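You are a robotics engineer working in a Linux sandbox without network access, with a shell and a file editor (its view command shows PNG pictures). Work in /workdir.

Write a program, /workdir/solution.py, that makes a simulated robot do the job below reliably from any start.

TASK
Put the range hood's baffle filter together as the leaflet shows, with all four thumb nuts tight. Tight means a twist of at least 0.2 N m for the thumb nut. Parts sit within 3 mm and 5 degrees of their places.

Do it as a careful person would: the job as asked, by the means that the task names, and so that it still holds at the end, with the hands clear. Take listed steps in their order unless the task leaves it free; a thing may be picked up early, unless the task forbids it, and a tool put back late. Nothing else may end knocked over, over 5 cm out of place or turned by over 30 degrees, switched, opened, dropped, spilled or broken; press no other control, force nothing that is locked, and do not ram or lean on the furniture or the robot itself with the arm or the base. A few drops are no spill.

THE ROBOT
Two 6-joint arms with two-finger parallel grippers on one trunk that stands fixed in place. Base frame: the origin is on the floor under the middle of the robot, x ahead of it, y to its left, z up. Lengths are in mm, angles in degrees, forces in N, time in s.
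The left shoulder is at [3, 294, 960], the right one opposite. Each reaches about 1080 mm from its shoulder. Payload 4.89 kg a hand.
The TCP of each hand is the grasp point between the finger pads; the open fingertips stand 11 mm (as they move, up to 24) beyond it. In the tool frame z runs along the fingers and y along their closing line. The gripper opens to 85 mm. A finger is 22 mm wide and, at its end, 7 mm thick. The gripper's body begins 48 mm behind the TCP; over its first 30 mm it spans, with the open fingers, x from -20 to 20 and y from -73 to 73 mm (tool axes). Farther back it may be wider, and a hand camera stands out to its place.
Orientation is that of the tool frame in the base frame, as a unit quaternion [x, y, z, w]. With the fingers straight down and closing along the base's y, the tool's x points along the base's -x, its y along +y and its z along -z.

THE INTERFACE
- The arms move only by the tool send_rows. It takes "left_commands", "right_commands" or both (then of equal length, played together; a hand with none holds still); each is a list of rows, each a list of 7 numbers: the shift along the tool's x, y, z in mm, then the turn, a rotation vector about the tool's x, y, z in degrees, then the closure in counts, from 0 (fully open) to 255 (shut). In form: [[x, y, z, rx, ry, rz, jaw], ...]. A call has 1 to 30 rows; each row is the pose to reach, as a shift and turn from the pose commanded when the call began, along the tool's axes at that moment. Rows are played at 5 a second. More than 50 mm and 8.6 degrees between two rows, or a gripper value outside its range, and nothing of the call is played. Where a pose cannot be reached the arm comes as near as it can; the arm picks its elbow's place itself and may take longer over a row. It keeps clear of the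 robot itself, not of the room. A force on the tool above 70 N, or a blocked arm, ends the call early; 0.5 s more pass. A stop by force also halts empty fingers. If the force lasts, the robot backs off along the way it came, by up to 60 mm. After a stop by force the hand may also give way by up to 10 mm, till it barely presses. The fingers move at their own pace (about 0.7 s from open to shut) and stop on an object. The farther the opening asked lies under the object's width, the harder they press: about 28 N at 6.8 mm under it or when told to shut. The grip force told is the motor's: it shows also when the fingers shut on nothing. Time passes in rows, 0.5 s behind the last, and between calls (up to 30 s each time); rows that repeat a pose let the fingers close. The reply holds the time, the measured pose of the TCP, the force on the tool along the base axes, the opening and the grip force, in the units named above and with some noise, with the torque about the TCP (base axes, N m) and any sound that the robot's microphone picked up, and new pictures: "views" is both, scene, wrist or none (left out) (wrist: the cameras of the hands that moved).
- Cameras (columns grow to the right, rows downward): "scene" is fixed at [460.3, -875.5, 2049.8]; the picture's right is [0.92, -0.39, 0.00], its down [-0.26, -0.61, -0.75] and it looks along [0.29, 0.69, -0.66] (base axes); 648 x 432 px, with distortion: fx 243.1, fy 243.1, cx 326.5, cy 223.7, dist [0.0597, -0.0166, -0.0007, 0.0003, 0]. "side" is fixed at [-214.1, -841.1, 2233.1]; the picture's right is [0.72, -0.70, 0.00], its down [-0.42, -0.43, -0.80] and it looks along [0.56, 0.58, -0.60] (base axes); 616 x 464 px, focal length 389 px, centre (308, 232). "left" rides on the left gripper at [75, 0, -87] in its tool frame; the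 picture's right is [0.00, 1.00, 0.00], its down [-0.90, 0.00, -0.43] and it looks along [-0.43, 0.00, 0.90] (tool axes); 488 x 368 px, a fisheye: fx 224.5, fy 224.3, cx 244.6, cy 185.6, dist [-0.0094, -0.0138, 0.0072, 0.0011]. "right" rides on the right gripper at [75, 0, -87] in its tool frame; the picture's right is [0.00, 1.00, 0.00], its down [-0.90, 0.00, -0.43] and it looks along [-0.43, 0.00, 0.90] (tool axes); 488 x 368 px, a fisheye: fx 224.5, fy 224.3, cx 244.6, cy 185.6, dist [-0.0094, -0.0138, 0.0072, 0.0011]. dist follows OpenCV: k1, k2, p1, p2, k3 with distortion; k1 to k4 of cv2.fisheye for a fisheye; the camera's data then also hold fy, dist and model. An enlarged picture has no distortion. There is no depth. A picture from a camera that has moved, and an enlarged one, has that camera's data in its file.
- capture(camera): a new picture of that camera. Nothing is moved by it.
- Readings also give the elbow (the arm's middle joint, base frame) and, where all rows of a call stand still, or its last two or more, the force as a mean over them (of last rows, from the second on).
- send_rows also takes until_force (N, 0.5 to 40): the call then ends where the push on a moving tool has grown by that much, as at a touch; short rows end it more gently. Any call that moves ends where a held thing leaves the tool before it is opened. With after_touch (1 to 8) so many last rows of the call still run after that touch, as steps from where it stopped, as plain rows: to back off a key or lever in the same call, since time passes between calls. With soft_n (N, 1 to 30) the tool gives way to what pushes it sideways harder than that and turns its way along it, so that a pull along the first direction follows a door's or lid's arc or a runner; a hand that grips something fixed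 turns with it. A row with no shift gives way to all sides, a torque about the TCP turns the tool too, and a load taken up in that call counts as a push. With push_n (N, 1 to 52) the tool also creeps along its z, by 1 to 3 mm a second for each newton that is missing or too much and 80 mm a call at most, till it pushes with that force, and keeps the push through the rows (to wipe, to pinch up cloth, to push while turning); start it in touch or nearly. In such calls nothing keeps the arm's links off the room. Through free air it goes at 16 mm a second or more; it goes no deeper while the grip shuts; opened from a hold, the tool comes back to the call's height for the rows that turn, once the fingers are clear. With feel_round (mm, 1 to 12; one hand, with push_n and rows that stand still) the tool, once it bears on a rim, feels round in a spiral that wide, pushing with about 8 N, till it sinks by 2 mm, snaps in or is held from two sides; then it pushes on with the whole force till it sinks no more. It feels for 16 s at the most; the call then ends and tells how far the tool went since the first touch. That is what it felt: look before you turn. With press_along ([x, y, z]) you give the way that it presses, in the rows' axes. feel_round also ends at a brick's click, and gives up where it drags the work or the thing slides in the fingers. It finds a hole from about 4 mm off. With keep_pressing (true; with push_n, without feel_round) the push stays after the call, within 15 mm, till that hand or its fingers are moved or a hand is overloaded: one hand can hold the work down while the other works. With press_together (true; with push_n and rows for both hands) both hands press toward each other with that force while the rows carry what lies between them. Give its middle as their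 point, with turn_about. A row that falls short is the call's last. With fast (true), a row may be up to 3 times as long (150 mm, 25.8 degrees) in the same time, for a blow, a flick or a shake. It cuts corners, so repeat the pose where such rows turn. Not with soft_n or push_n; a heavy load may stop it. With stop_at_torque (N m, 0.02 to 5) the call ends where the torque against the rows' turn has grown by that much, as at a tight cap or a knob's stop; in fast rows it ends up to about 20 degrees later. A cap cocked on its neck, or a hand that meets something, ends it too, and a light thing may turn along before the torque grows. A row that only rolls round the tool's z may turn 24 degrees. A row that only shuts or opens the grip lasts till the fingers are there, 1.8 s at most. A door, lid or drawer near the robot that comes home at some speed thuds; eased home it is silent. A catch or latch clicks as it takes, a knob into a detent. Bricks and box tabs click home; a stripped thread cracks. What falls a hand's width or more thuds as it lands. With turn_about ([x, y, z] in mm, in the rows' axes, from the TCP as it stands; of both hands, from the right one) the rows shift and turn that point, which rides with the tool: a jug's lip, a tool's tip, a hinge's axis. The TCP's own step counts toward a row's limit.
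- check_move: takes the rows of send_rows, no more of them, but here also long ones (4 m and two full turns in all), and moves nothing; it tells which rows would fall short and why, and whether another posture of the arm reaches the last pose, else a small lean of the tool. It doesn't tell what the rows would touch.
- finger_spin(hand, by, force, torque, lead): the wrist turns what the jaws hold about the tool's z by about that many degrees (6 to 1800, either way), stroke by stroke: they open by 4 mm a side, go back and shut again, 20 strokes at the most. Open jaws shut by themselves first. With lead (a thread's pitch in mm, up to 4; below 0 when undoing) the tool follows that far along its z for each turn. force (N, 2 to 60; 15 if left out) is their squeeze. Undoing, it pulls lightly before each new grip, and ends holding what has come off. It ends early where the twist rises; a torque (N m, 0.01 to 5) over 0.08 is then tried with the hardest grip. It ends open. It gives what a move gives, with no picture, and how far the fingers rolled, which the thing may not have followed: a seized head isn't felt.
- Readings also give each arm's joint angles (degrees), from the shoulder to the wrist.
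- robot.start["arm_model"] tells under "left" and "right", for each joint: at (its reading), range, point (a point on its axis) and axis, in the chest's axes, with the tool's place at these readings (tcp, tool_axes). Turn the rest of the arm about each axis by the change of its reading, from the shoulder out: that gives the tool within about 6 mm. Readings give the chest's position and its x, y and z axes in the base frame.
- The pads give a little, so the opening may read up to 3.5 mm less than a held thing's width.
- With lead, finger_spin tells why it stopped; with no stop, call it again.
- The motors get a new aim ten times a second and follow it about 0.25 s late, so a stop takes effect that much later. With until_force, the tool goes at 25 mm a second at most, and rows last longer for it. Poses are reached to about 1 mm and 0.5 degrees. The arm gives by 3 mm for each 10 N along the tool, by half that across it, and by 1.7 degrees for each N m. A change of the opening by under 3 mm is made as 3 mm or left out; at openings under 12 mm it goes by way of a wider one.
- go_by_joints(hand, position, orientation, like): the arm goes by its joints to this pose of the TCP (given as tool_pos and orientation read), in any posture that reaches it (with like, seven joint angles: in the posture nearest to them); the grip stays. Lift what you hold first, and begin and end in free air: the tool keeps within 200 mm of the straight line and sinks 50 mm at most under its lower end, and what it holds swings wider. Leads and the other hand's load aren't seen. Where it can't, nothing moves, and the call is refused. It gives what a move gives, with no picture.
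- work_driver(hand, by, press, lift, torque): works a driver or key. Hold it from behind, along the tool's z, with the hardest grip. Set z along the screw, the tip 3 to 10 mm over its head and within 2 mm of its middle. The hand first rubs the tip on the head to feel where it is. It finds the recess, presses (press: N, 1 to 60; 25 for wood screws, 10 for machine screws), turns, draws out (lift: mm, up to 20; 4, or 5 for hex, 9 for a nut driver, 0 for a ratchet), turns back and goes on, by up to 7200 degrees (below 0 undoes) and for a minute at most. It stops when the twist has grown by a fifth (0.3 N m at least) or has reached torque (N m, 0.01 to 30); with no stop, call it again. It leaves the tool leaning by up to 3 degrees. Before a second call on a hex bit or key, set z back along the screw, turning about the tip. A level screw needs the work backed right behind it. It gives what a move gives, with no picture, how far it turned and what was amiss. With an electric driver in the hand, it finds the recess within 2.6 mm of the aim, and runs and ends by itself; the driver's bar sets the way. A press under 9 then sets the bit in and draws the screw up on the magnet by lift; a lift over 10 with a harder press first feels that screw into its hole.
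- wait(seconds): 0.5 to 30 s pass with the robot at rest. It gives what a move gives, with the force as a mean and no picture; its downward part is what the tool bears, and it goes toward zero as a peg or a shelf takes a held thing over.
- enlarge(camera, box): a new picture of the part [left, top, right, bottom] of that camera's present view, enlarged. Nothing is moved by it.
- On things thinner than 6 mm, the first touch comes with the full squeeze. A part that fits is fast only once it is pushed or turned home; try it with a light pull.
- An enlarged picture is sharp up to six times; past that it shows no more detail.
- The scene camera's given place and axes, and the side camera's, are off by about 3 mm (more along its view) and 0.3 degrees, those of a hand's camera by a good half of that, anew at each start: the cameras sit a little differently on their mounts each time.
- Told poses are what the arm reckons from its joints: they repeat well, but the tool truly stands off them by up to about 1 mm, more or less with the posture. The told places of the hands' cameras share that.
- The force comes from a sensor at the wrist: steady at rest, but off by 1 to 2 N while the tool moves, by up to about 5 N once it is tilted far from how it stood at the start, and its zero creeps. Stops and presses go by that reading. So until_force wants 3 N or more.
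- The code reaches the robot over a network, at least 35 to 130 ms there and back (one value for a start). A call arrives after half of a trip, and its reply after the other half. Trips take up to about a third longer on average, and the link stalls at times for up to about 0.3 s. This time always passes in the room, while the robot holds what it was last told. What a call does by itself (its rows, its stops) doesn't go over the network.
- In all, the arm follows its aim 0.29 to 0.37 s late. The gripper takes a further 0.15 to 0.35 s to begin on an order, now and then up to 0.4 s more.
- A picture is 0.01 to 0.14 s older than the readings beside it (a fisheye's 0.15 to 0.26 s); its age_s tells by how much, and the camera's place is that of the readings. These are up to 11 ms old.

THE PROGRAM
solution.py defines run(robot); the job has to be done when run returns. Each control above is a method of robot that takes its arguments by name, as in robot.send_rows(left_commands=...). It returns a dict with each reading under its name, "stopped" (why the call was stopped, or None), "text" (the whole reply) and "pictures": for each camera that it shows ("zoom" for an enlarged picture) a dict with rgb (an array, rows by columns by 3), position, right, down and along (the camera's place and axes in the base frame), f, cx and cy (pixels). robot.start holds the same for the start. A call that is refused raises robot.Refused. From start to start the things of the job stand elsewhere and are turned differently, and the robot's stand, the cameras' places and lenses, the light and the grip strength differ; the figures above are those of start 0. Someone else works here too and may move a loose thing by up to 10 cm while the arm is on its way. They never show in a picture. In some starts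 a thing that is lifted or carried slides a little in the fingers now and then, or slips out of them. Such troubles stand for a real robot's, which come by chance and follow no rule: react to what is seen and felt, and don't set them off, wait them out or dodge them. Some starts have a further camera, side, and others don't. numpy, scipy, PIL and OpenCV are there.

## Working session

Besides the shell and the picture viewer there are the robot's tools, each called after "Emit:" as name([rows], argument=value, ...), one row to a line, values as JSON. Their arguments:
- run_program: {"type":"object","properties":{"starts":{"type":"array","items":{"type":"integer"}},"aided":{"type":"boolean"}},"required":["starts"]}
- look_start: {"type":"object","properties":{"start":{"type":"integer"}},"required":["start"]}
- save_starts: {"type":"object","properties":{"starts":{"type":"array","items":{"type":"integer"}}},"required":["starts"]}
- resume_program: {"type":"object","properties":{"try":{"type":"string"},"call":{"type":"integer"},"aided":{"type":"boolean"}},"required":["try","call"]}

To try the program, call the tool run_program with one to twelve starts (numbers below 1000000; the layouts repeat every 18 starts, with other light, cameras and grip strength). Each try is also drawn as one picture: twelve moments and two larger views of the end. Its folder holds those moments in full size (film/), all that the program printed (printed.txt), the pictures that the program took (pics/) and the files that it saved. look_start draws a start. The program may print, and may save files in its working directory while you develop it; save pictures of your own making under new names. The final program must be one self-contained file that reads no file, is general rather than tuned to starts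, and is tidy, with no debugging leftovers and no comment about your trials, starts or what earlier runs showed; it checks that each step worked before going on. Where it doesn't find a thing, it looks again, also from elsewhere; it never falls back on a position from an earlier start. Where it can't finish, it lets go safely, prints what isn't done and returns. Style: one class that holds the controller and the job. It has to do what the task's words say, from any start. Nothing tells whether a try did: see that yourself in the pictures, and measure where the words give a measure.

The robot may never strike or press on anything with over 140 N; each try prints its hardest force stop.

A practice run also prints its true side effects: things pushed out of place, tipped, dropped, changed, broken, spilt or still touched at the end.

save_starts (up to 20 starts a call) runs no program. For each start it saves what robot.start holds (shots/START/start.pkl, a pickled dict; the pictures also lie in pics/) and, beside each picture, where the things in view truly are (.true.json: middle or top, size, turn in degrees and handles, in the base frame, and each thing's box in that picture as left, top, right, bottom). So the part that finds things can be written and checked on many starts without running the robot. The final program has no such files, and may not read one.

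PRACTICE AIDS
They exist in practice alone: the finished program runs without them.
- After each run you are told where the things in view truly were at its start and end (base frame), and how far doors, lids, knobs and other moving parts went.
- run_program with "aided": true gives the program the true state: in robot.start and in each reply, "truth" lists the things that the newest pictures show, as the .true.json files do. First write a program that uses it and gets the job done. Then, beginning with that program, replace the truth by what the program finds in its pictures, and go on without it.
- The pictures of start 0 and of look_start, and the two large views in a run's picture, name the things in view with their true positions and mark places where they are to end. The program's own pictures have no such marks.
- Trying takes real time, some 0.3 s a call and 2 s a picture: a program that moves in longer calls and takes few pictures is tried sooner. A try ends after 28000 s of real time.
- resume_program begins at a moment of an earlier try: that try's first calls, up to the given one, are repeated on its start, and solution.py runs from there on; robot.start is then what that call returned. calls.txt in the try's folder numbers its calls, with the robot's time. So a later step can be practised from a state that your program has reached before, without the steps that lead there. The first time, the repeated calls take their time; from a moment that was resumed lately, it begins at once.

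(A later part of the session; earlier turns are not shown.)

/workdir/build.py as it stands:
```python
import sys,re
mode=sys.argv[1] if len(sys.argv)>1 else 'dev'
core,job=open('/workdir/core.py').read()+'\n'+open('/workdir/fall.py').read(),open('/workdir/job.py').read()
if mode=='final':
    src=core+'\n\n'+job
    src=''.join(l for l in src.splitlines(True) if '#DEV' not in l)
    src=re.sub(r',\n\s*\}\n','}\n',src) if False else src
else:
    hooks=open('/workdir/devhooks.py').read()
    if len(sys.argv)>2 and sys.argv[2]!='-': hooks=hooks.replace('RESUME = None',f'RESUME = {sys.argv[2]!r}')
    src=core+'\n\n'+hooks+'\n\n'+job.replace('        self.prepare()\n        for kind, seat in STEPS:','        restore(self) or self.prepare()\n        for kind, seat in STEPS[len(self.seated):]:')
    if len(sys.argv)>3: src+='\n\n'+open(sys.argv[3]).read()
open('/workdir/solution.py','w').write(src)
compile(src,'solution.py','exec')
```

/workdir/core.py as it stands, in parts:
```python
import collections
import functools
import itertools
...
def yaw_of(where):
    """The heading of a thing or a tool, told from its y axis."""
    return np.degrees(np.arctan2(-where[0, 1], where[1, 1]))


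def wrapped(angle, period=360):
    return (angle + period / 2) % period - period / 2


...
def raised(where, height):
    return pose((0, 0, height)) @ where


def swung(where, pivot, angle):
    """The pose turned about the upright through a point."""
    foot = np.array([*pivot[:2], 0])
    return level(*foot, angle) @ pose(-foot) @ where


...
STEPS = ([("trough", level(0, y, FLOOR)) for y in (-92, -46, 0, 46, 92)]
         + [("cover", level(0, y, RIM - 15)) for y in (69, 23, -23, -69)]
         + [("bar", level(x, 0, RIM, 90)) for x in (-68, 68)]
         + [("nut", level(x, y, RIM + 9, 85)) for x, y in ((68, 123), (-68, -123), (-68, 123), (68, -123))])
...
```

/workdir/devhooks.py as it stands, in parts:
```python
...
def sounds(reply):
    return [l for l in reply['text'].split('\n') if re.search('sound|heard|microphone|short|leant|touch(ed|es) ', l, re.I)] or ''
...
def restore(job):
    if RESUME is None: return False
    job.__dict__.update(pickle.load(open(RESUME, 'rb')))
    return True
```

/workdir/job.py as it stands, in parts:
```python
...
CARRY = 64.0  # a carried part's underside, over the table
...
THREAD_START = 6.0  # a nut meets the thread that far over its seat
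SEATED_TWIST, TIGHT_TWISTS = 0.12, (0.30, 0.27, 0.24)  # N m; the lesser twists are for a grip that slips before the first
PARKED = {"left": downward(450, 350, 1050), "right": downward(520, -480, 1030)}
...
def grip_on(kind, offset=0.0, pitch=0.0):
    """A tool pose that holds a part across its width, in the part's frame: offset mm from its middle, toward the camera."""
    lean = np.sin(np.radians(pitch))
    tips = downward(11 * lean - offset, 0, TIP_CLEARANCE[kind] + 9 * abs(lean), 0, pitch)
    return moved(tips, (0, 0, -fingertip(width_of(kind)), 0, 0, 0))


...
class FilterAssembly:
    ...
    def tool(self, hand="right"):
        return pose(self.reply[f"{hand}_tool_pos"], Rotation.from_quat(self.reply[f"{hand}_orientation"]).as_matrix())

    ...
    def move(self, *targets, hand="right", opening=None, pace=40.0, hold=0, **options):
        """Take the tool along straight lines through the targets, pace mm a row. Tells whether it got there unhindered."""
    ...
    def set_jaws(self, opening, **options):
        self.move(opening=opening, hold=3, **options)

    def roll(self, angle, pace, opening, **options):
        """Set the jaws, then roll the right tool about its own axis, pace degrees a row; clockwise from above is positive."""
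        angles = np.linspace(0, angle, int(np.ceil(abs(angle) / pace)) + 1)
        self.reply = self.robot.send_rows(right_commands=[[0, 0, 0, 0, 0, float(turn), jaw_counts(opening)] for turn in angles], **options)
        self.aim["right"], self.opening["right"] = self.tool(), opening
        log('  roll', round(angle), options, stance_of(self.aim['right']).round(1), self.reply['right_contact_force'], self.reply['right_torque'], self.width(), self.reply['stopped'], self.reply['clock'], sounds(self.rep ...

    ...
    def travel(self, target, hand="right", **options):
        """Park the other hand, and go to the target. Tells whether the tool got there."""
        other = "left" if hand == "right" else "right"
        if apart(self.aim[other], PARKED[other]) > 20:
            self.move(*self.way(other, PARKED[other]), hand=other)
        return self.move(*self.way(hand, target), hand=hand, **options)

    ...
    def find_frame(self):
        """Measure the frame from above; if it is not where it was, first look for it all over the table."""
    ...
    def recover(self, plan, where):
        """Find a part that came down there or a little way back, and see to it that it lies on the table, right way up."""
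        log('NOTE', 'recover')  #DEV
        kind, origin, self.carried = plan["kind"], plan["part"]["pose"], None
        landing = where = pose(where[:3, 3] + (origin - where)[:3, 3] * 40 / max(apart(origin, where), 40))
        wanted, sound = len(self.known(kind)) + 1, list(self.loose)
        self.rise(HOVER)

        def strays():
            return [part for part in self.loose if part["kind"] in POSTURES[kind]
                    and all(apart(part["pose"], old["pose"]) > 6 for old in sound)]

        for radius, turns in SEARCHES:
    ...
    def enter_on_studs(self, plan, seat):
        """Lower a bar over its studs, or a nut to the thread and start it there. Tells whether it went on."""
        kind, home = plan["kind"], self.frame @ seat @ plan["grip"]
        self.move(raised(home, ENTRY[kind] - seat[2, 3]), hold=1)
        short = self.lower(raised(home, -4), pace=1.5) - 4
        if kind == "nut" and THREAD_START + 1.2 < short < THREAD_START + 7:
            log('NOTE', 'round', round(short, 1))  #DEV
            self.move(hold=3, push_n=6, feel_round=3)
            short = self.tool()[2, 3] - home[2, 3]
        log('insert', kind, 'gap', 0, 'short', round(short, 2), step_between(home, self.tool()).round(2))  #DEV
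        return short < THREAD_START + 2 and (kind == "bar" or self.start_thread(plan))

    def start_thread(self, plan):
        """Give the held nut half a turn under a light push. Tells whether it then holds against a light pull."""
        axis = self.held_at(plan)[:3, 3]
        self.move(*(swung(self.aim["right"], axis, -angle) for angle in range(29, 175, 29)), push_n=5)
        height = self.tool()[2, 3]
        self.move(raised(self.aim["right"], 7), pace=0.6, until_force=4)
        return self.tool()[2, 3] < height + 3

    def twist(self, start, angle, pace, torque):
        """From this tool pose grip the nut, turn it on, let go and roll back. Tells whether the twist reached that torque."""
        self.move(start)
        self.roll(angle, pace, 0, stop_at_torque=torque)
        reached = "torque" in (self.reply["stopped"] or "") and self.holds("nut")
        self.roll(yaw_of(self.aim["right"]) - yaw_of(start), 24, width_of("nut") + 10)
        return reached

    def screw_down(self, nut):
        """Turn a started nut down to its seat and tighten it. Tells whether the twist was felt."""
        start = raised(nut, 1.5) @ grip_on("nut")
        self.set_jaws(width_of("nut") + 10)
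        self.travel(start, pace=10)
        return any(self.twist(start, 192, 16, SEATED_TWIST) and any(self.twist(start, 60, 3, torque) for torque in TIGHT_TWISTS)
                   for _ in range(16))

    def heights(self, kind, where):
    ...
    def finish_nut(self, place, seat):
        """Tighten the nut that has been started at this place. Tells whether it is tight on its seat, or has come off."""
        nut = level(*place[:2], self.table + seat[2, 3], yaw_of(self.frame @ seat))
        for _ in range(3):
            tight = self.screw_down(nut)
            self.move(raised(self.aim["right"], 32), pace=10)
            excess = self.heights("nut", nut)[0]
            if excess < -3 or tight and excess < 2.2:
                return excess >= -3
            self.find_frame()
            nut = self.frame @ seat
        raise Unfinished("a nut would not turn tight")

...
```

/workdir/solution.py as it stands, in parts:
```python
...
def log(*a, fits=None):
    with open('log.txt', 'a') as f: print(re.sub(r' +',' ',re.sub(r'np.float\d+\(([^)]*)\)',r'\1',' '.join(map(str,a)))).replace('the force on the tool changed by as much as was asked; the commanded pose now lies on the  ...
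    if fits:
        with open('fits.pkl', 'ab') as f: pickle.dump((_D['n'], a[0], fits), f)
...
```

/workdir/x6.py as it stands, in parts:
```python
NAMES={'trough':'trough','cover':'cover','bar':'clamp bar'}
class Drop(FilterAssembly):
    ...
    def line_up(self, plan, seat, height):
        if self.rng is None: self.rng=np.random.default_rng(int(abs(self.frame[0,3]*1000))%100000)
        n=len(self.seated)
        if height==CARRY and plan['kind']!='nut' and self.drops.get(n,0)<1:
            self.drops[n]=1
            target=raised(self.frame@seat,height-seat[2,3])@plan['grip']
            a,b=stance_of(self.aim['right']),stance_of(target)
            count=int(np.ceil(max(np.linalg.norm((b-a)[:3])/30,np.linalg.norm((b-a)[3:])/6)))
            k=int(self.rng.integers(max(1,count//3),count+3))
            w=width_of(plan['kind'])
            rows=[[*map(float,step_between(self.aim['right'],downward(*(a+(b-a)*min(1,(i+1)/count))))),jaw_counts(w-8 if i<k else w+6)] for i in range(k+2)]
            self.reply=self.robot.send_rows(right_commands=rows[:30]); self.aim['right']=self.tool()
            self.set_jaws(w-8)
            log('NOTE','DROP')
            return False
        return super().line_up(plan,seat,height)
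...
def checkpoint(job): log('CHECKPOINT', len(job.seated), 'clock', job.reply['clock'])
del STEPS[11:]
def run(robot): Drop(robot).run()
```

Emit:
resume_program(try="029_start100", call=522, aided=true)

```text
start 100: the program ran to its end; ended at 1518 s after 91 calls; force stops 0; side effects: none; picture: runs/032_start100/film.png
truly, at the start (base frame, mm): filter frame middle [817.0, -190.0, 763.0], turned -89.0 degrees; grease trough middle [716.0, 0.0, 747.0], turned -96.0 degrees; grease trough middle [712.0, 74.0, 747.0], turned -88.0 degrees; grease trough middle [660.0, 180.0, 747.0], turned -41.0 degrees; grease trough middle [890.0, -5.0, 747.0], turned -88.0 degrees; grease trough middle [894.0, 97.0, 747.0], turned 66.0 degrees; baffle cover middle [720.0, -387.0, 747.0], turned -79.0 degrees; baffle cover middle [687.0, -516.0, 747.0], turned -154.0 degrees; baffle cover middle [890.0, -375.0, 747.0], turned -88.0 degrees; baffle cover middle [907.0, -525.0, 747.0], turned -11.0 degrees; clamp bar middle [619.0, -199.0, 744.0], turned -86.0 degrees; clamp bar middle [697.0, -196.0, 744.0], turned -92.0 degrees; thumb nut middle [831.0, -547.0, 748.0], turned -171.0 degrees; thumb nut middle [839.0, -604.0, 748.0], turned -162.0 degrees; thumb nut middle [992.0, -500.0, 748.0], turned -36.0 degrees; thumb nut middle [1065.0, -413.0, 748.0], turned 127.0 degrees
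truly, at the end (base frame, mm): filter frame middle [814.0, -191.0, 763.0], turned -90.0 degrees; grease trough middle [815.0, -283.0, 752.0], turned -90.0 degrees; grease trough middle [815.0, -237.0, 752.0], turned -89.0 degrees; grease trough middle [813.0, -145.0, 752.0], turned -90.0 degrees; grease trough middle [813.0, -190.0, 752.0], turned -89.0 degrees; grease trough middle [813.0, -99.0, 752.0], turned 90.0 degrees; baffle cover middle [814.0, -168.0, 759.0], turned -89.0 degrees; baffle cover middle [814.0, -213.0, 759.0], turned -89.0 degrees; baffle cover middle [813.0, -121.0, 759.0], turned -90.0 degrees; baffle cover middle [814.0, -260.0, 759.0], turned -90.0 degrees; clamp bar middle [881.0, -190.0, 771.0], turned -90.0 degrees; clamp bar middle [746.0, -191.0, 771.0], turned -89.0 degrees; thumb nut middle [881.0, -68.0, 783.0], turned 176.0 degrees; thumb nut middle [747.0, -314.0, 783.0], turned 168.0 degrees; thumb nut middle [745.0, -69.0, 783.0], turned -66.0 degrees; thumb nut middle [883.0, -313.0, 783.0], turned 84.0 degrees
[(0.01, 179.0), (-0.04, 178.0), (-0.06, 178.0), (-0.1, 178.0), (-0.09, 178.0), (-0.06, 178.0), (-0.07, 178.0), (-0.1, 178.0), (-0.05, 178.0), (-0.04, 178.0), (-0.02, 178.0), (-0.04, 177.0), (-0.11, 177.0), (-0.13, 177.0), (-0.1, 177.0), (-0.13, 176.0)]
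[(-0.02, 172.0), (-0.1, 171.0), (-0.14, 171.0), (-0.15, 171.0), (-0.11, 170.0), (-0.14, 170.0), (-0.13, 170.0), (-0.18, 169.0), (-0.11, 169.0), (-0.11, 169.0), (-0.13, 169.0), (-0.14, 169.0), (-0.12, 168.0), (-0.09, 168.0), (-0.1, 168.0), (-0.09, 168.0)]
[(0.01, -64.0), (-0.1, -64.0), (-0.12, -64.0), (-0.11, -65.0), (-0.12, -65.0), (-0.07, -65.0), (-0.08, -65.0), (-0.08, -65.0), (-0.08, -65.0), (-0.07, -65.0), (-0.09, -65.0), (-0.03, -65.0), (-0.01, -65.0), (-0.03, -65.0), (-0.07, -66.0), (-0.06, -66.0)]
[(0.0, 86.0), (-0.12, 85.0), (-0.11, 85.0), (-0.06, 85.0), (-0.11, 85.0), (-0.09, 84.0), (-0.08, 84.0), (-0.04, 84.0), (-0.08, 84.0), (-0.08, 84.0), (-0.06, 84.0), (-0.09, 84.0), (-0.05, 84.0), (-0.03, 84.0), (-0.07, 84.0), (-0.08, 84.0)]
The filter is put together, and all four nuts are tight.
```

```bash
cd /workdir && cat > x10.py <<'EOF'
class Check(FilterAssembly):
    def yaw(self,nut):
        self.move(hold=2,views='wrist')
        T=self.reply['truth']
        t=min([t for t in T if 'nut' in t['name']],key=lambda t:np.linalg.norm(np.array(t['centre'][:2])-nut[:2,3]))
        return t['yaw']
    def assemble(self):
        restore(self)
        self.aim['right']=self.tool(); self.opening['right']=85
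        self.find_frame()
        for kind,seat in STEPS[11:]:
            nut=self.frame@seat; start=raised(nut,1.5)@grip_on('nut')
            self.travel(raised(start,35),opening=37); self.move(start,pace=10)
            y0=self.yaw(nut); out=[]
            self.move(swung(start,nut[:3,3],-70)); self.roll(-70,8,0); self.roll(0,8,37)
            out.append(('undone',wrapped(y0-self.yaw(nut))))
            for T in (0.08,0.08,0.08,0.12,0.12,0.16,0.16,0.2,0.2,0.25,0.25,0.3):
                self.move(start); self.roll(29,1,0,stop_at_torque=T); st='torque' in (self.reply['stopped'] or ''); a=round(yaw_of(start)-yaw_of(self.tool()))
                self.set_jaws(37)
                out.append((T,'stop' if st else 'free',a,wrapped(y0-self.yaw(nut))))
            print(out)
            self.move(raised(self.aim['right'],35))
def run(robot): Check(robot).run()
EOF
python3 build.py dev /workdir/runs/029_start100/state15.pkl x10.py
```

```text
(no output)
```

Emit:
resume_program(try="029_start100", call=522, aided=true)

```text
start 100: the program ran to its end; ended at 1818 s after 227 calls; force stops 0; side effects: none; picture: runs/033_start100/film.png
truly, at the start (base frame, mm): filter frame middle [817.0, -190.0, 763.0], turned -89.0 degrees; grease trough middle [716.0, 0.0, 747.0], turned -96.0 degrees; grease trough middle [712.0, 74.0, 747.0], turned -88.0 degrees; grease trough middle [660.0, 180.0, 747.0], turned -41.0 degrees; grease trough middle [890.0, -5.0, 747.0], turned -88.0 degrees; grease trough middle [894.0, 97.0, 747.0], turned 66.0 degrees; baffle cover middle [720.0, -387.0, 747.0], turned -79.0 degrees; baffle cover middle [687.0, -516.0, 747.0], turned -154.0 degrees; baffle cover middle [890.0, -375.0, 747.0], turned -88.0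 degrees; baffle cover middle [907.0, -525.0, 747.0], turned -11.0 degrees; clamp bar middle [619.0, -199.0, 744.0], turned -86.0 degrees; clamp bar middle [697.0, -196.0, 744.0], turned -92.0 degrees; thumb nut middle [831.0, -547.0, 748.0], turned -171.0 degrees; thumb nut middle [839.0, -604.0, 748.0], turned -162.0 degrees; thumb nut middle [992.0, -500.0, 748.0], turned -36.0 degrees; thumb nut middle [1065.0, -413.0, 748.0], turned 127.0 degrees
truly, at the end (base frame, mm): filter frame middle [814.0, -191.0, 763.0], turned -89.0 degrees; grease trough middle [814.0, -283.0, 752.0], turned -89.0 degrees; grease trough middle [813.0, -99.0, 752.0], turned 90.0 degrees; baffle cover middle [813.0, -168.0, 759.0], turned -89.0 degrees; baffle cover middle [814.0, -213.0, 759.0], turned -89.0 degrees; baffle cover middle [813.0, -121.0, 759.0], turned -89.0 degrees; baffle cover middle [814.0, -260.0, 759.0], turned -90.0 degrees; clamp bar middle [881.0, -190.0, 771.0], turned -89.0 degrees; clamp bar middle [746.0, -191.0, 771.0], turned -89.0 degrees; thumb nut middle [881.0, -68.0, 783.0], turned 179.0 degrees; thumb nut middle [747.0, -314.0, 783.0], turned 173.0 degrees; thumb nut middle [745.0, -69.0, 783.0], turned -64.0 degrees; thumb nut middle [883.0, -313.0, 783.0], turned 87.0 degrees; cross handle middle [685.0, -655.0, 754.0], turned -90.0 degrees; red index cap middle [660.0, -730.0, 747.0], turned -90.0 degrees; bell cover middle [780.0, -655.0, 761.0], turned -90.0 degrees
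[('undone', -70.0), (0.08, 'free', 29, -41.0), (0.08, 'stop', 15, -26.0), (0.08, 'stop', 2, -23.0), (0.12, 'stop', 8, -15.0), (0.12, 'stop', 1, -14.0), (0.16, 'stop', 3, -10.0), (0.16, 'stop', 0, -10.0), (0.2, 'stop', 3, -7.0), (0.2, 'stop', 3, -7.0), (0.25, 'stop', 5, -5.0), (0.25, 'stop', 9, -2.0), (0.3, 'stop', 12, 0.0)]
[('undone', -70.0), (0.08, 'free', 29, -42.0), (0.08, 'stop', 18, -24.0), (0.08, 'stop', 0, -24.0), (0.12, 'stop', 5, -18.0), (0.12, 'stop', 1, -18.0), (0.16, 'stop', 4, -14.0), (0.16, 'stop', 3, -14.0), (0.2, 'stop', 9, -9.0), (0.2, 'stop', 10, -8.0), (0.25, 'stop', 13, -6.0), (0.25, 'stop', 15, -4.0), (0.3, 'stop', 18, -2.0)]
[('undone', -70.0), (0.08, 'free', 29, -42.0), (0.08, 'stop', 16, -27.0), (0.08, 'stop', 1, -26.0), (0.12, 'stop', 6, -20.0), (0.12, 'stop', 1, -19.0), (0.16, 'stop', 5, -14.0), (0.16, 'stop', 1, -13.0), (0.2, 'stop', 5, -9.0), (0.2, 'stop', 5, -9.0), (0.25, 'stop', 9, -6.0), (0.25, 'stop', 10, -4.0), (0.3, 'stop', 16, 0.0)]
[('undone', -70.0), (0.08, 'free', 29, -42.0), (0.08, 'stop', 21, -22.0), (0.08, 'stop', 0, -21.0), (0.12, 'stop', 3, -18.0), (0.12, 'stop', 1, -16.0), (0.16, 'stop', 4, -12.0), (0.16, 'stop', 1, -12.0), (0.2, 'stop', 5, -8.0), (0.2, 'stop', 5, -8.0), (0.25, 'stop', 10, -4.0), (0.25, 'stop', 12, -2.0), (0.3, 'stop', 14, -1.0)]
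The filter is put together, and all four nuts are tight.
```

```bash
cd /workdir && for r in runs/029_start1*; do echo -n "${r: -3}: "; grep -h "stop_at_torque': 0.[23]" $r/log.txt | sed -E "s/.*stop_at_torque': ([0-9.]+).*\] ([0-9.]+) (None|stopped in row ([0-9]+)).*/\1@\4/" | tr '\n' ' '; grep -A8 "^pick nut" $r/log.txt | grep -oE "w 2[67]\.[0-9] [0-9.]+" | head -1; done
python3 - <<'EOF'
s=open('x10.py').read()
a=s.index("            self.move(swung(start"); b=s.index("            print(out)")
s=s[:a]+'''            n=[t is seat for _,t in STEPS[11:]].index(True)
            if n<2:
                for T in (0.3,0.3,0.35,0.35,0.4,0.4,0.5,0.5):
                    self.move(start); self.roll(60,(3,1.0)[n] if n==0 else 6,0,stop_at_torque=T); st='torque' in (self.reply['stopped'] or ''); a=round(yaw_of(start)-yaw_of(self.tool())); f=self.reply['right_gripper_force']; snd=sounds(self.reply)
                    self.set_jaws(37)
                    out.append((T,'stop' if st else 'free',a,f,snd,wrapped(y0-self.yaw(nut))))
            else:
                for T in ((0.2,0.25,0.3,0.35,0.4,0.5,0.6,0.8),(0.35,0.35,0.35))[n-2]:
                    self.move(start,opening=37)
                    self.reply=self.robot.finger_spin(hand='right',by=60,force=30,torque=T,lead=1.0); text=self.reply['text']; self.aim['right']=self.tool()
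                    self.set_jaws(37)
                    print(T,wrapped(y0-self.yaw(nut)),[l for l in text.split('\\n') if not re.match(r'(left|right|chest|clock)[_ :]',l)])
'''+s[b:]
open('x11.py','w').write(s)
EOF
python3 build.py dev /workdir/runs/029_start100/state15.pkl x11.py
```

```text
100: 0.3@7 0.3@9 0.3@8 0.3@7 w 26.9 22.1
101: 0.3@12 0.3@9 0.3@9 0.3@4 w 26.9 38.0
102: 0.3@7 0.3@9 0.3@7 0.3@7 w 26.9 36.4
103: 0.3@14 0.3@13 0.3@8 0.3@12 w 26.8 19.3
104: 0.3@7 0.3@7 0.3@5 0.3@8 w 26.8 42.3
105: 0.3@9 0.3@6 0.3@14 0.3@11 w 26.5 28.4
106: 0.3@8 0.3@13 0.3@12 0.3@8 w 26.5 32.4
107: 0.3@8 0.3@8 0.3@6 0.3@11 w 26.9 30.5
108: 0.3@9 0.3@9 0.3@8 0.3@11 w 26.8 28.2
109: 0.3@9 0.3@10 0.3@12 0.3@6 w 26.2 26.2
110: 0.3@7 0.3@7 0.3@8 0.3@6 w 26.4 38.7
111: 0.3@8 0.3@12 0.3@5 0.3@8 w 26.6 25.0
```

Emit:
resume_program(try="029_start100", call=522, aided=true)

```text
start 100: the program ran to its end; ended at 1698 s after 127 calls; force stops 0; side effects: none; picture: runs/034_start100/film.png
truly, at the start (base frame, mm): filter frame middle [817.0, -190.0, 763.0], turned -89.0 degrees; grease trough middle [716.0, 0.0, 747.0], turned -96.0 degrees; grease trough middle [712.0, 74.0, 747.0], turned -88.0 degrees; grease trough middle [660.0, 180.0, 747.0], turned -41.0 degrees; grease trough middle [890.0, -5.0, 747.0], turned -88.0 degrees; grease trough middle [894.0, 97.0, 747.0], turned 66.0 degrees; baffle cover middle [720.0, -387.0, 747.0], turned -79.0 degrees; baffle cover middle [687.0, -516.0, 747.0], turned -154.0 degrees; baffle cover middle [890.0, -375.0, 747.0], turned -88.0 degrees; baffle cover middle [907.0, -525.0, 747.0], turned -11.0 degrees; clamp bar middle [619.0, -199.0, 744.0], turned -86.0 degrees; clamp bar middle [697.0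, -196.0, 744.0], turned -92.0 degrees; thumb nut middle [831.0, -547.0, 748.0], turned -171.0 degrees; thumb nut middle [839.0, -604.0, 748.0], turned -162.0 degrees; thumb nut middle [992.0, -500.0, 748.0], turned -36.0 degrees; thumb nut middle [1065.0, -413.0, 748.0], turned 127.0 degrees
truly, at the end (base frame, mm): filter frame middle [814.0, -191.0, 763.0], turned -89.0 degrees; grease trough middle [815.0, -283.0, 752.0], turned -89.0 degrees; grease trough middle [812.0, -99.0, 752.0], turned 90.0 degrees; baffle cover middle [813.0, -168.0, 759.0], turned -89.0 degrees; baffle cover middle [814.0, -213.0, 759.0], turned -89.0 degrees; baffle cover middle [813.0, -121.0, 759.0], turned -89.0 degrees; baffle cover middle [814.0, -261.0, 759.0], turned -90.0 degrees; clamp bar middle [881.0, -190.0, 771.0], turned -89.0 degrees; clamp bar middle [746.0, -191.0, 771.0], turned -89.0 degrees; thumb nut middle [881.0, -68.0, 783.0], turned 165.0 degrees; thumb nut middle [747.0, -314.0, 783.0], turned 161.0 degrees; thumb nut middle [745.0, -69.0, 783.0], turned -74.0 degrees; thumb nut middle [883.0, -313.0, 783.0], turned 76.0 degrees; cross handle middle [685.0, -655.0, 754.0], turned -90.0 degrees; red index cap middle [660.0, -730.0, 747.0], turned -90.0 degrees; bell cover middle [780.0, -655.0, 761.0], turned -90.0 degrees
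[(0.3, 'stop', 15, 22.7, '', 2.0), (0.3, 'stop', 16, 22.7, '', 4.0), (0.35, 'stop', 18, 22.7, '', 6.0), (0.35, 'stop', 21, 22.1, '', 8.0), (0.4, 'stop', 54, 23.1, '', 9.0), (0.4, 'free', 59, 22.9, '', 11.0), (0.5, 'free', 60, 22.9, '', 13.0), (0.5, 'free', 60, 22.8, '', 14.0)]
[(0.3, 'stop', 22, 22.4, '', 3.0), (0.3, 'stop', 2, 22.6, '', 3.0), (0.35, 'stop', 26, 22.8, '', 6.0), (0.35, 'stop', 1, 22.3, '', 6.0), (0.4, 'free', 59, 22.4, '', 7.0), (0.4, 'free', 60, 23.2, '', 8.0), (0.5, 'free', 60, 22.8, '', 9.0), (0.5, 'free', 60, 23.1, '', 10.0)]
0.2 -4.0 ['fingers rolled: 1.0', 'strokes: 2', 'stopped: the twist at the wrist rose to the torque asked for']
0.25 -3.0 ['fingers rolled: 1.0', 'strokes: 2', 'stopped: the twist at the wrist rose to the torque asked for']
0.3 2.0 ['fingers rolled: 1.0', 'strokes: 2', 'stopped: the twist at the wrist rose to the torque asked for']
0.35 6.0 ['fingers rolled: 16.0', 'strokes: 2', 'stopped: the twist at the wrist rose to the torque asked for']
0.4 7.0 ['fingers rolled: 60.0', 'strokes: 1']
0.5 8.0 ['fingers rolled: 60.0', 'strokes: 1']
0.6 9.0 ['fingers rolled: 60.0', 'strokes: 1']
0.8 10.0 ['fingers rolled: 60.0', 'strokes: 1']
[]
0.35 7.0 ['fingers rolled: 16.0', 'strokes: 2', 'stopped: the twist at the wrist rose to the torque asked for']
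0.35 9.0 ['fingers rolled: 21.0', 'strokes: 2', 'stopped: the twist at the wrist rose to the torque asked for']
0.35 10.0 ['fingers rolled: 60.0', 'strokes: 1']
[]
The filter is put together, and all four nuts are tight.
```

```bash
cd /workdir && python3 - <<'EOF'
s=open('x10.py').read()
a=s.index("            self.move(swung(start"); b=s.index("            print(out)")
s=s[:a]+'''            n=[t is seat for _,t in STEPS[11:]].index(True)
            def stroke(angle,pace,T):
                self.move(start); self.roll(angle,pace,0,stop_at_torque=T); st='torque' in (self.reply['stopped'] or ''); a=round(yaw_of(start)-yaw_of(self.tool())); snd=sounds(self.reply)
                self.set_jaws(37)
                out.append((T,'stop' if st else 'free',a,*([snd] if snd else []),round(wrapped(y0-self.yaw(nut)))))
            stroke(58,2,0.38)
            if n<2:
                self.move(swung(start,nut[:3,3],-50)); self.roll(-50,8,0); self.roll(0,8,37); out.append(wrapped(y0-self.yaw(nut)))
                for T in (0.08,0.08,0.12,0.16,0.2,0.2): stroke(29,1,T)
            if n==3:
                for T in (0.45,0.5,0.55,0.6,0.7,0.8): stroke(58,2,T)
'''+s[b:]
open('x11.py','w').write(s)
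EOF
python3 build.py dev /workdir/runs/029_start104/state15.pkl x11.py
```

```text
(no output)
```

Emit:
resume_program(try="029_start104", call=500, aided=true)

```text
start 104: the program ran to its end; ended at 1566 s after 115 calls; force stops 0; side effects: none; picture: runs/035_start104/film.png
truly, at the start (base frame, mm): filter frame middle [840.0, -190.0, 763.0], turned -80.0 degrees; grease trough middle [685.0, -1.0, 747.0], turned -95.0 degrees; grease trough middle [678.0, 66.0, 747.0], turned -92.0 degrees; grease trough middle [685.0, 191.0, 747.0], turned -86.0 degrees; grease trough middle [934.0, 148.0, 747.0], turned -70.0 degrees; grease trough middle [878.0, -1.0, 747.0], turned -93.0 degrees; baffle cover middle [689.0, -379.0, 747.0], turned -92.0 degrees; baffle cover middle [709.0, -486.0, 747.0], turned 137.0 degrees; baffle cover middle [897.0, -376.0, 747.0], turned -91.0 degrees; baffle cover middle [961.0, -456.0, 747.0], turned -67.0 degrees; clamp bar middle [649.0, -187.0, 744.0], turned -95.0 degrees; clamp bar middle [701.0, -176.0, 744.0], turned -88.0 degrees; thumb nut middle [848.0, -580.0, 748.0], turned 87.0 degrees; thumb nut middle [827.0, -497.0, 748.0], turned -53.0 degrees; thumb nut middle [746.0, -591.0, 748.0], turned 10.0 degrees; thumb nut middle [902.0, -564.0, 748.0], turned -143.0 degrees
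truly, at the end (base frame, mm): filter frame middle [837.0, -191.0, 763.0], turned -81.0 degrees; grease trough middle [852.0, -282.0, 752.0], turned -81.0 degrees; grease trough middle [844.0, -236.0, 752.0], turned -81.0 degrees; grease trough middle [822.0, -100.0, 752.0], turned -81.0 degrees; baffle cover middle [833.0, -168.0, 759.0], turned -81.0 degrees; baffle cover middle [848.0, -259.0, 759.0], turned 100.0 degrees; baffle cover middle [825.0, -123.0, 759.0], turned -80.0 degrees; baffle cover middle [840.0, -214.0, 759.0], turned -81.0 degrees; clamp bar middle [904.0, -180.0, 771.0], turned -81.0 degrees; clamp bar middle [770.0, -201.0, 771.0], turned -80.0 degrees; thumb nut middle [924.0, -301.0, 783.0], turned 74.0 degrees; thumb nut middle [884.0, -59.0, 783.0], turned -61.0 degrees; thumb nut middle [749.0, -81.0, 783.0], turned -13.0 degrees; thumb nut middle [790.0, -323.0, 783.0], turned -168.0 degrees; cross handle middle [685.0, -655.0, 754.0], turned -90.0 degrees; red index cap middle [660.0, -730.0, 747.0], turned -90.0 degrees
[(0.38, 'stop', 8, 8), -42.0, (0.08, 'stop', 22, -21), (0.08, 'stop', 1, -20), (0.12, 'stop', 8, -13), (0.16, 'stop', 3, -9), (0.2, 'stop', 4, -5), (0.2, 'stop', 1, -5)]
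[(0.38, 'stop', 20, 5), -45.0, (0.08, 'stop', 22, -23), (0.08, 'stop', 1, -22), (0.12, 'stop', 6, -17), (0.16, 'stop', 4, -13), (0.2, 'stop', 6, -8), (0.2, 'stop', 5, -7)]
[(0.38, 'stop', 6, 7)]
[(0.38, 'stop', 14, 5), (0.45, 'stop', 21, 11), (0.5, 'stop', 24, 14), (0.55, 'stop', 29, 17), (0.6, 'stop', 3, 20), (0.7, 'free', 58, 24), (0.8, 'free', 58, 27)]
The filter is put together, and all four nuts are tight.
```

```bash
cd /workdir && python3 build.py dev /workdir/runs/029_start103/state15.pkl x11.py
```

```text
(no output)
```

Emit:
resume_program(try="029_start103", call=523, aided=true)

```text
start 103: the program ran to its end; ended at 1634 s after 115 calls; force stops 0; side effects: none; picture: runs/036_start103/film.png
truly, at the start (base frame, mm): filter frame middle [858.0, -179.0, 763.0], turned -94.0 degrees; grease trough middle [710.0, -5.0, 747.0], turned -89.0 degrees; grease trough middle [889.0, 32.0, 747.0], turned 69.0 degrees; grease trough middle [700.0, 199.0, 747.0], turned -80.0 degrees; grease trough middle [916.0, 189.0, 747.0], turned -106.0 degrees; grease trough middle [737.0, 116.0, 747.0], turned 89.0 degrees; baffle cover middle [692.0, -375.0, 747.0], turned -86.0 degrees; baffle cover middle [695.0, -522.0, 747.0], turned -4.0 degrees; baffle cover middle [861.0, -372.0, 747.0], turned -85.0 degrees; baffle cover middle [901.0, -443.0, 747.0], turned -93.0 degrees; clamp bar middle [635.0, -178.0, 744.0], turned -85.0 degrees; clamp bar middle [692.0, -202.0, 744.0], turned -86.0 degrees; thumb nut middle [637.0, -506.0, 748.0], turned -177.0 degrees; thumb nut middle [883.0, -518.0, 748.0], turned -149.0 degrees; thumb nut middle [817.0, -563.0, 748.0], turned -127.0 degrees; thumb nut middle [943.0, -594.0, 748.0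], turned -114.0 degrees
truly, at the end (base frame, mm): filter frame middle [831.0, -186.0, 763.0], turned -83.0 degrees; grease trough middle [842.0, -277.0, 752.0], turned -83.0 degrees; grease trough middle [836.0, -232.0, 752.0], turned 97.0 degrees; grease trough middle [826.0, -140.0, 752.0], turned -83.0 degrees; grease trough middle [821.0, -94.0, 752.0], turned -83.0 degrees; grease trough middle [831.0, -186.0, 752.0], turned 97.0 degrees; baffle cover middle [834.0, -208.0, 759.0], turned -83.0 degrees; baffle cover middle [839.0, -254.0, 759.0], turned -83.0 degrees; baffle cover middle [823.0, -117.0, 759.0], turned -83.0 degrees; baffle cover middle [829.0, -162.0, 759.0], turned -83.0 degrees; clamp bar middle [899.0, -178.0, 771.0], turned -83.0 degrees; clamp bar middle [763.0, -195.0, 771.0], turned -83.0 degrees; thumb nut middle [778.0, -315.0, 783.0], turned 171.0 degrees; thumb nut middle [884.0, -56.0, 783.0], turned -129.0 degrees; thumb nut middle [749.0, -72.0, 783.0], turned -152.0 degrees; thumb nut middle [913.0, -299.0, 783.0], turned -154.0 degrees
[(0.38, 'stop', 13, 6), -33.0, (0.08, 'stop', 8, -26), (0.08, 'stop', 1, -24), (0.12, 'stop', 8, -17), (0.16, 'stop', 4, -13), (0.2, 'stop', 3, -10), (0.2, 'stop', 1, -8)]
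[(0.38, 'stop', 12, 8), -31.0, (0.08, 'stop', 6, -25), (0.08, 'stop', 1, -24), (0.12, 'stop', 7, -17), (0.16, 'stop', 5, -13), (0.2, 'stop', 5, -7), (0.2, 'stop', 0, -6)]
[(0.38, 'stop', 21, 7)]
[(0.38, 'stop', 10, 7), (0.45, 'free', 57, 11), (0.5, 'free', 58, 14), (0.55, 'free', 58, 16), (0.6, 'free', 58, 18), (0.7, 'free', 58, 19), (0.8, 'free', 58, 21)]
The filter is put together, and all four nuts are tight.
```

```bash
cd /workdir && python3 - <<'EOF'
def sub(f,pairs):
    s=open(f).read()
    for a,b in pairs:
        assert s.count(a)==1,(f,a,s.count(a))
        s=s.replace(a,b)
    open(f,'w').write(s)
sub('job.py',[
('''SEATED_TWIST, TIGHT_TWISTS = 0.12, (0.30, 0.27, 0.24)  # N m; the lesser twists are for a grip that slips before the first''',
 '''SEATED_TWIST, TIGHT_TWISTS = 0.12, (0.42, 0.36, 0.30, 0.25)  # N m; the lesser twists are for a grip that slips before the first'''),
('''        """Turn a started nut down to its seat and tighten it. Tells whether the twist was felt."""''',
 '''        """Turn a started nut down to its seat and tighten it. Gives the twist that was felt; 0 if it did not get tight."""'''),
('''        return any(self.twist(start, 192, 16, SEATED_TWIST) and any(self.twist(start, 60, 3, torque) for torque in TIGHT_TWISTS)
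                   for _ in range(16))
''','''        for _ in range(16):
            if self.twist(start, 192, 16, SEATED_TWIST):
                for torque in TIGHT_TWISTS:
                    if self.twist(start, 58, 2, torque):
                        return torque
        return 0
'''),
('''            tight = self.screw_down(nut)
''','''            torque = self.screw_down(nut)
'''),
('''            if excess < -3 or tight and excess < 2.2:
                return excess >= -3
''','''            if excess < -3:
                return False
            if torque and excess < 2.2:
                print(f"A thumb nut is on its seat, tightened to {torque} N m.")
                return True
'''),
('''        """Tighten the nut that has been started at this place. Tells whether it is tight on its seat, or has come off."""''',
 '''        """Tighten the nut that has been started at this place. Tells whether it is tight on its seat; if not, it has come off."""'''),
('''        return short < THREAD_START + 2 and (kind == "bar" or self.start_thread(plan))''',
 '''        return short < 2.5 if kind == "bar" else short < THREAD_START + 2 and self.start_thread(plan)'''),
('''        log('NOTE', 'recover')  #DEV
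''','''        log('NOTE', 'recover')  #DEV
        print(f"A {plan['kind']} is not where it should be; looking for it.")
'''),
])
sub('core.py',[
('''import collections
''','''"""Puts a range hood's baffle filter together: five troughs, four covers, two bars and four thumb nuts on a frame.

Everything is found in the hand cameras' pictures, by laying the parts' known shapes on the edges there. Each part is
felt on its seat before the next one is taken. Lengths are in mm, angles in degrees, and poses are 4 x 4 matrices.
"""

import collections
''')])
EOF
python3 build.py final && python3 -m pyflakes solution.py; awk 'length>140' solution.py | wc -l; awk '{print length}' solution.py | sort -n | tail -3; wc -l solution.py
python3 - <<'EOF'
import ast,re,collections
src=open('/workdir/solution.py').read(); t=ast.parse(src)
names=[n.name for n in ast.walk(t) if isinstance(n,(ast.FunctionDef,ast.ClassDef))]+[x.id for n in t.body if isinstance(n,ast.Assign) for x in ast.walk(n) if isinstance(x,ast.Name) and isinstance(x.ctx,ast.Store)]
print('unused',[n for n in set(names) if len(re.findall(r'\b'+n+r'\b',src))<2])
for f in ast.walk(t):
    if isinstance(f,ast.FunctionDef):
        st={x.id for x in ast.walk(f) if isinstance(x,ast.Name) and isinstance(x.ctx,ast.Store)}|{a.arg for a in f.args.args}
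        ld={x.id for x in ast.walk(f) if isinstance(x,ast.Name) and isinstance(x.ctx,ast.Load)}
        if st-ld-{'_','self'}: print(f.name,st-ld)
EOF
```

```text
0
138
139
139
1528 solution.py
unused ['__init__']
python3.13: No module named pyflakes
```

```bash
cd /workdir && python3 - <<'EOF'
s=open('x6.py').read()
s=s.replace("'bar':'clamp bar'}","'bar':'clamp bar','nut':'nut'}")
s=s.replace("if height==CARRY and plan['kind']!='nut' and self.drops.get(n,0)<1:","if height==CARRY and self.drops.get(n,0)<1 and (n>12 or n<11 and self.rng.random()<0.55):")
s=s.replace("del STEPS[11:]\n","")
open('x12.py','w').write(s)
EOF
python3 build.py dev - x12.py
```

```text
(no output)
```

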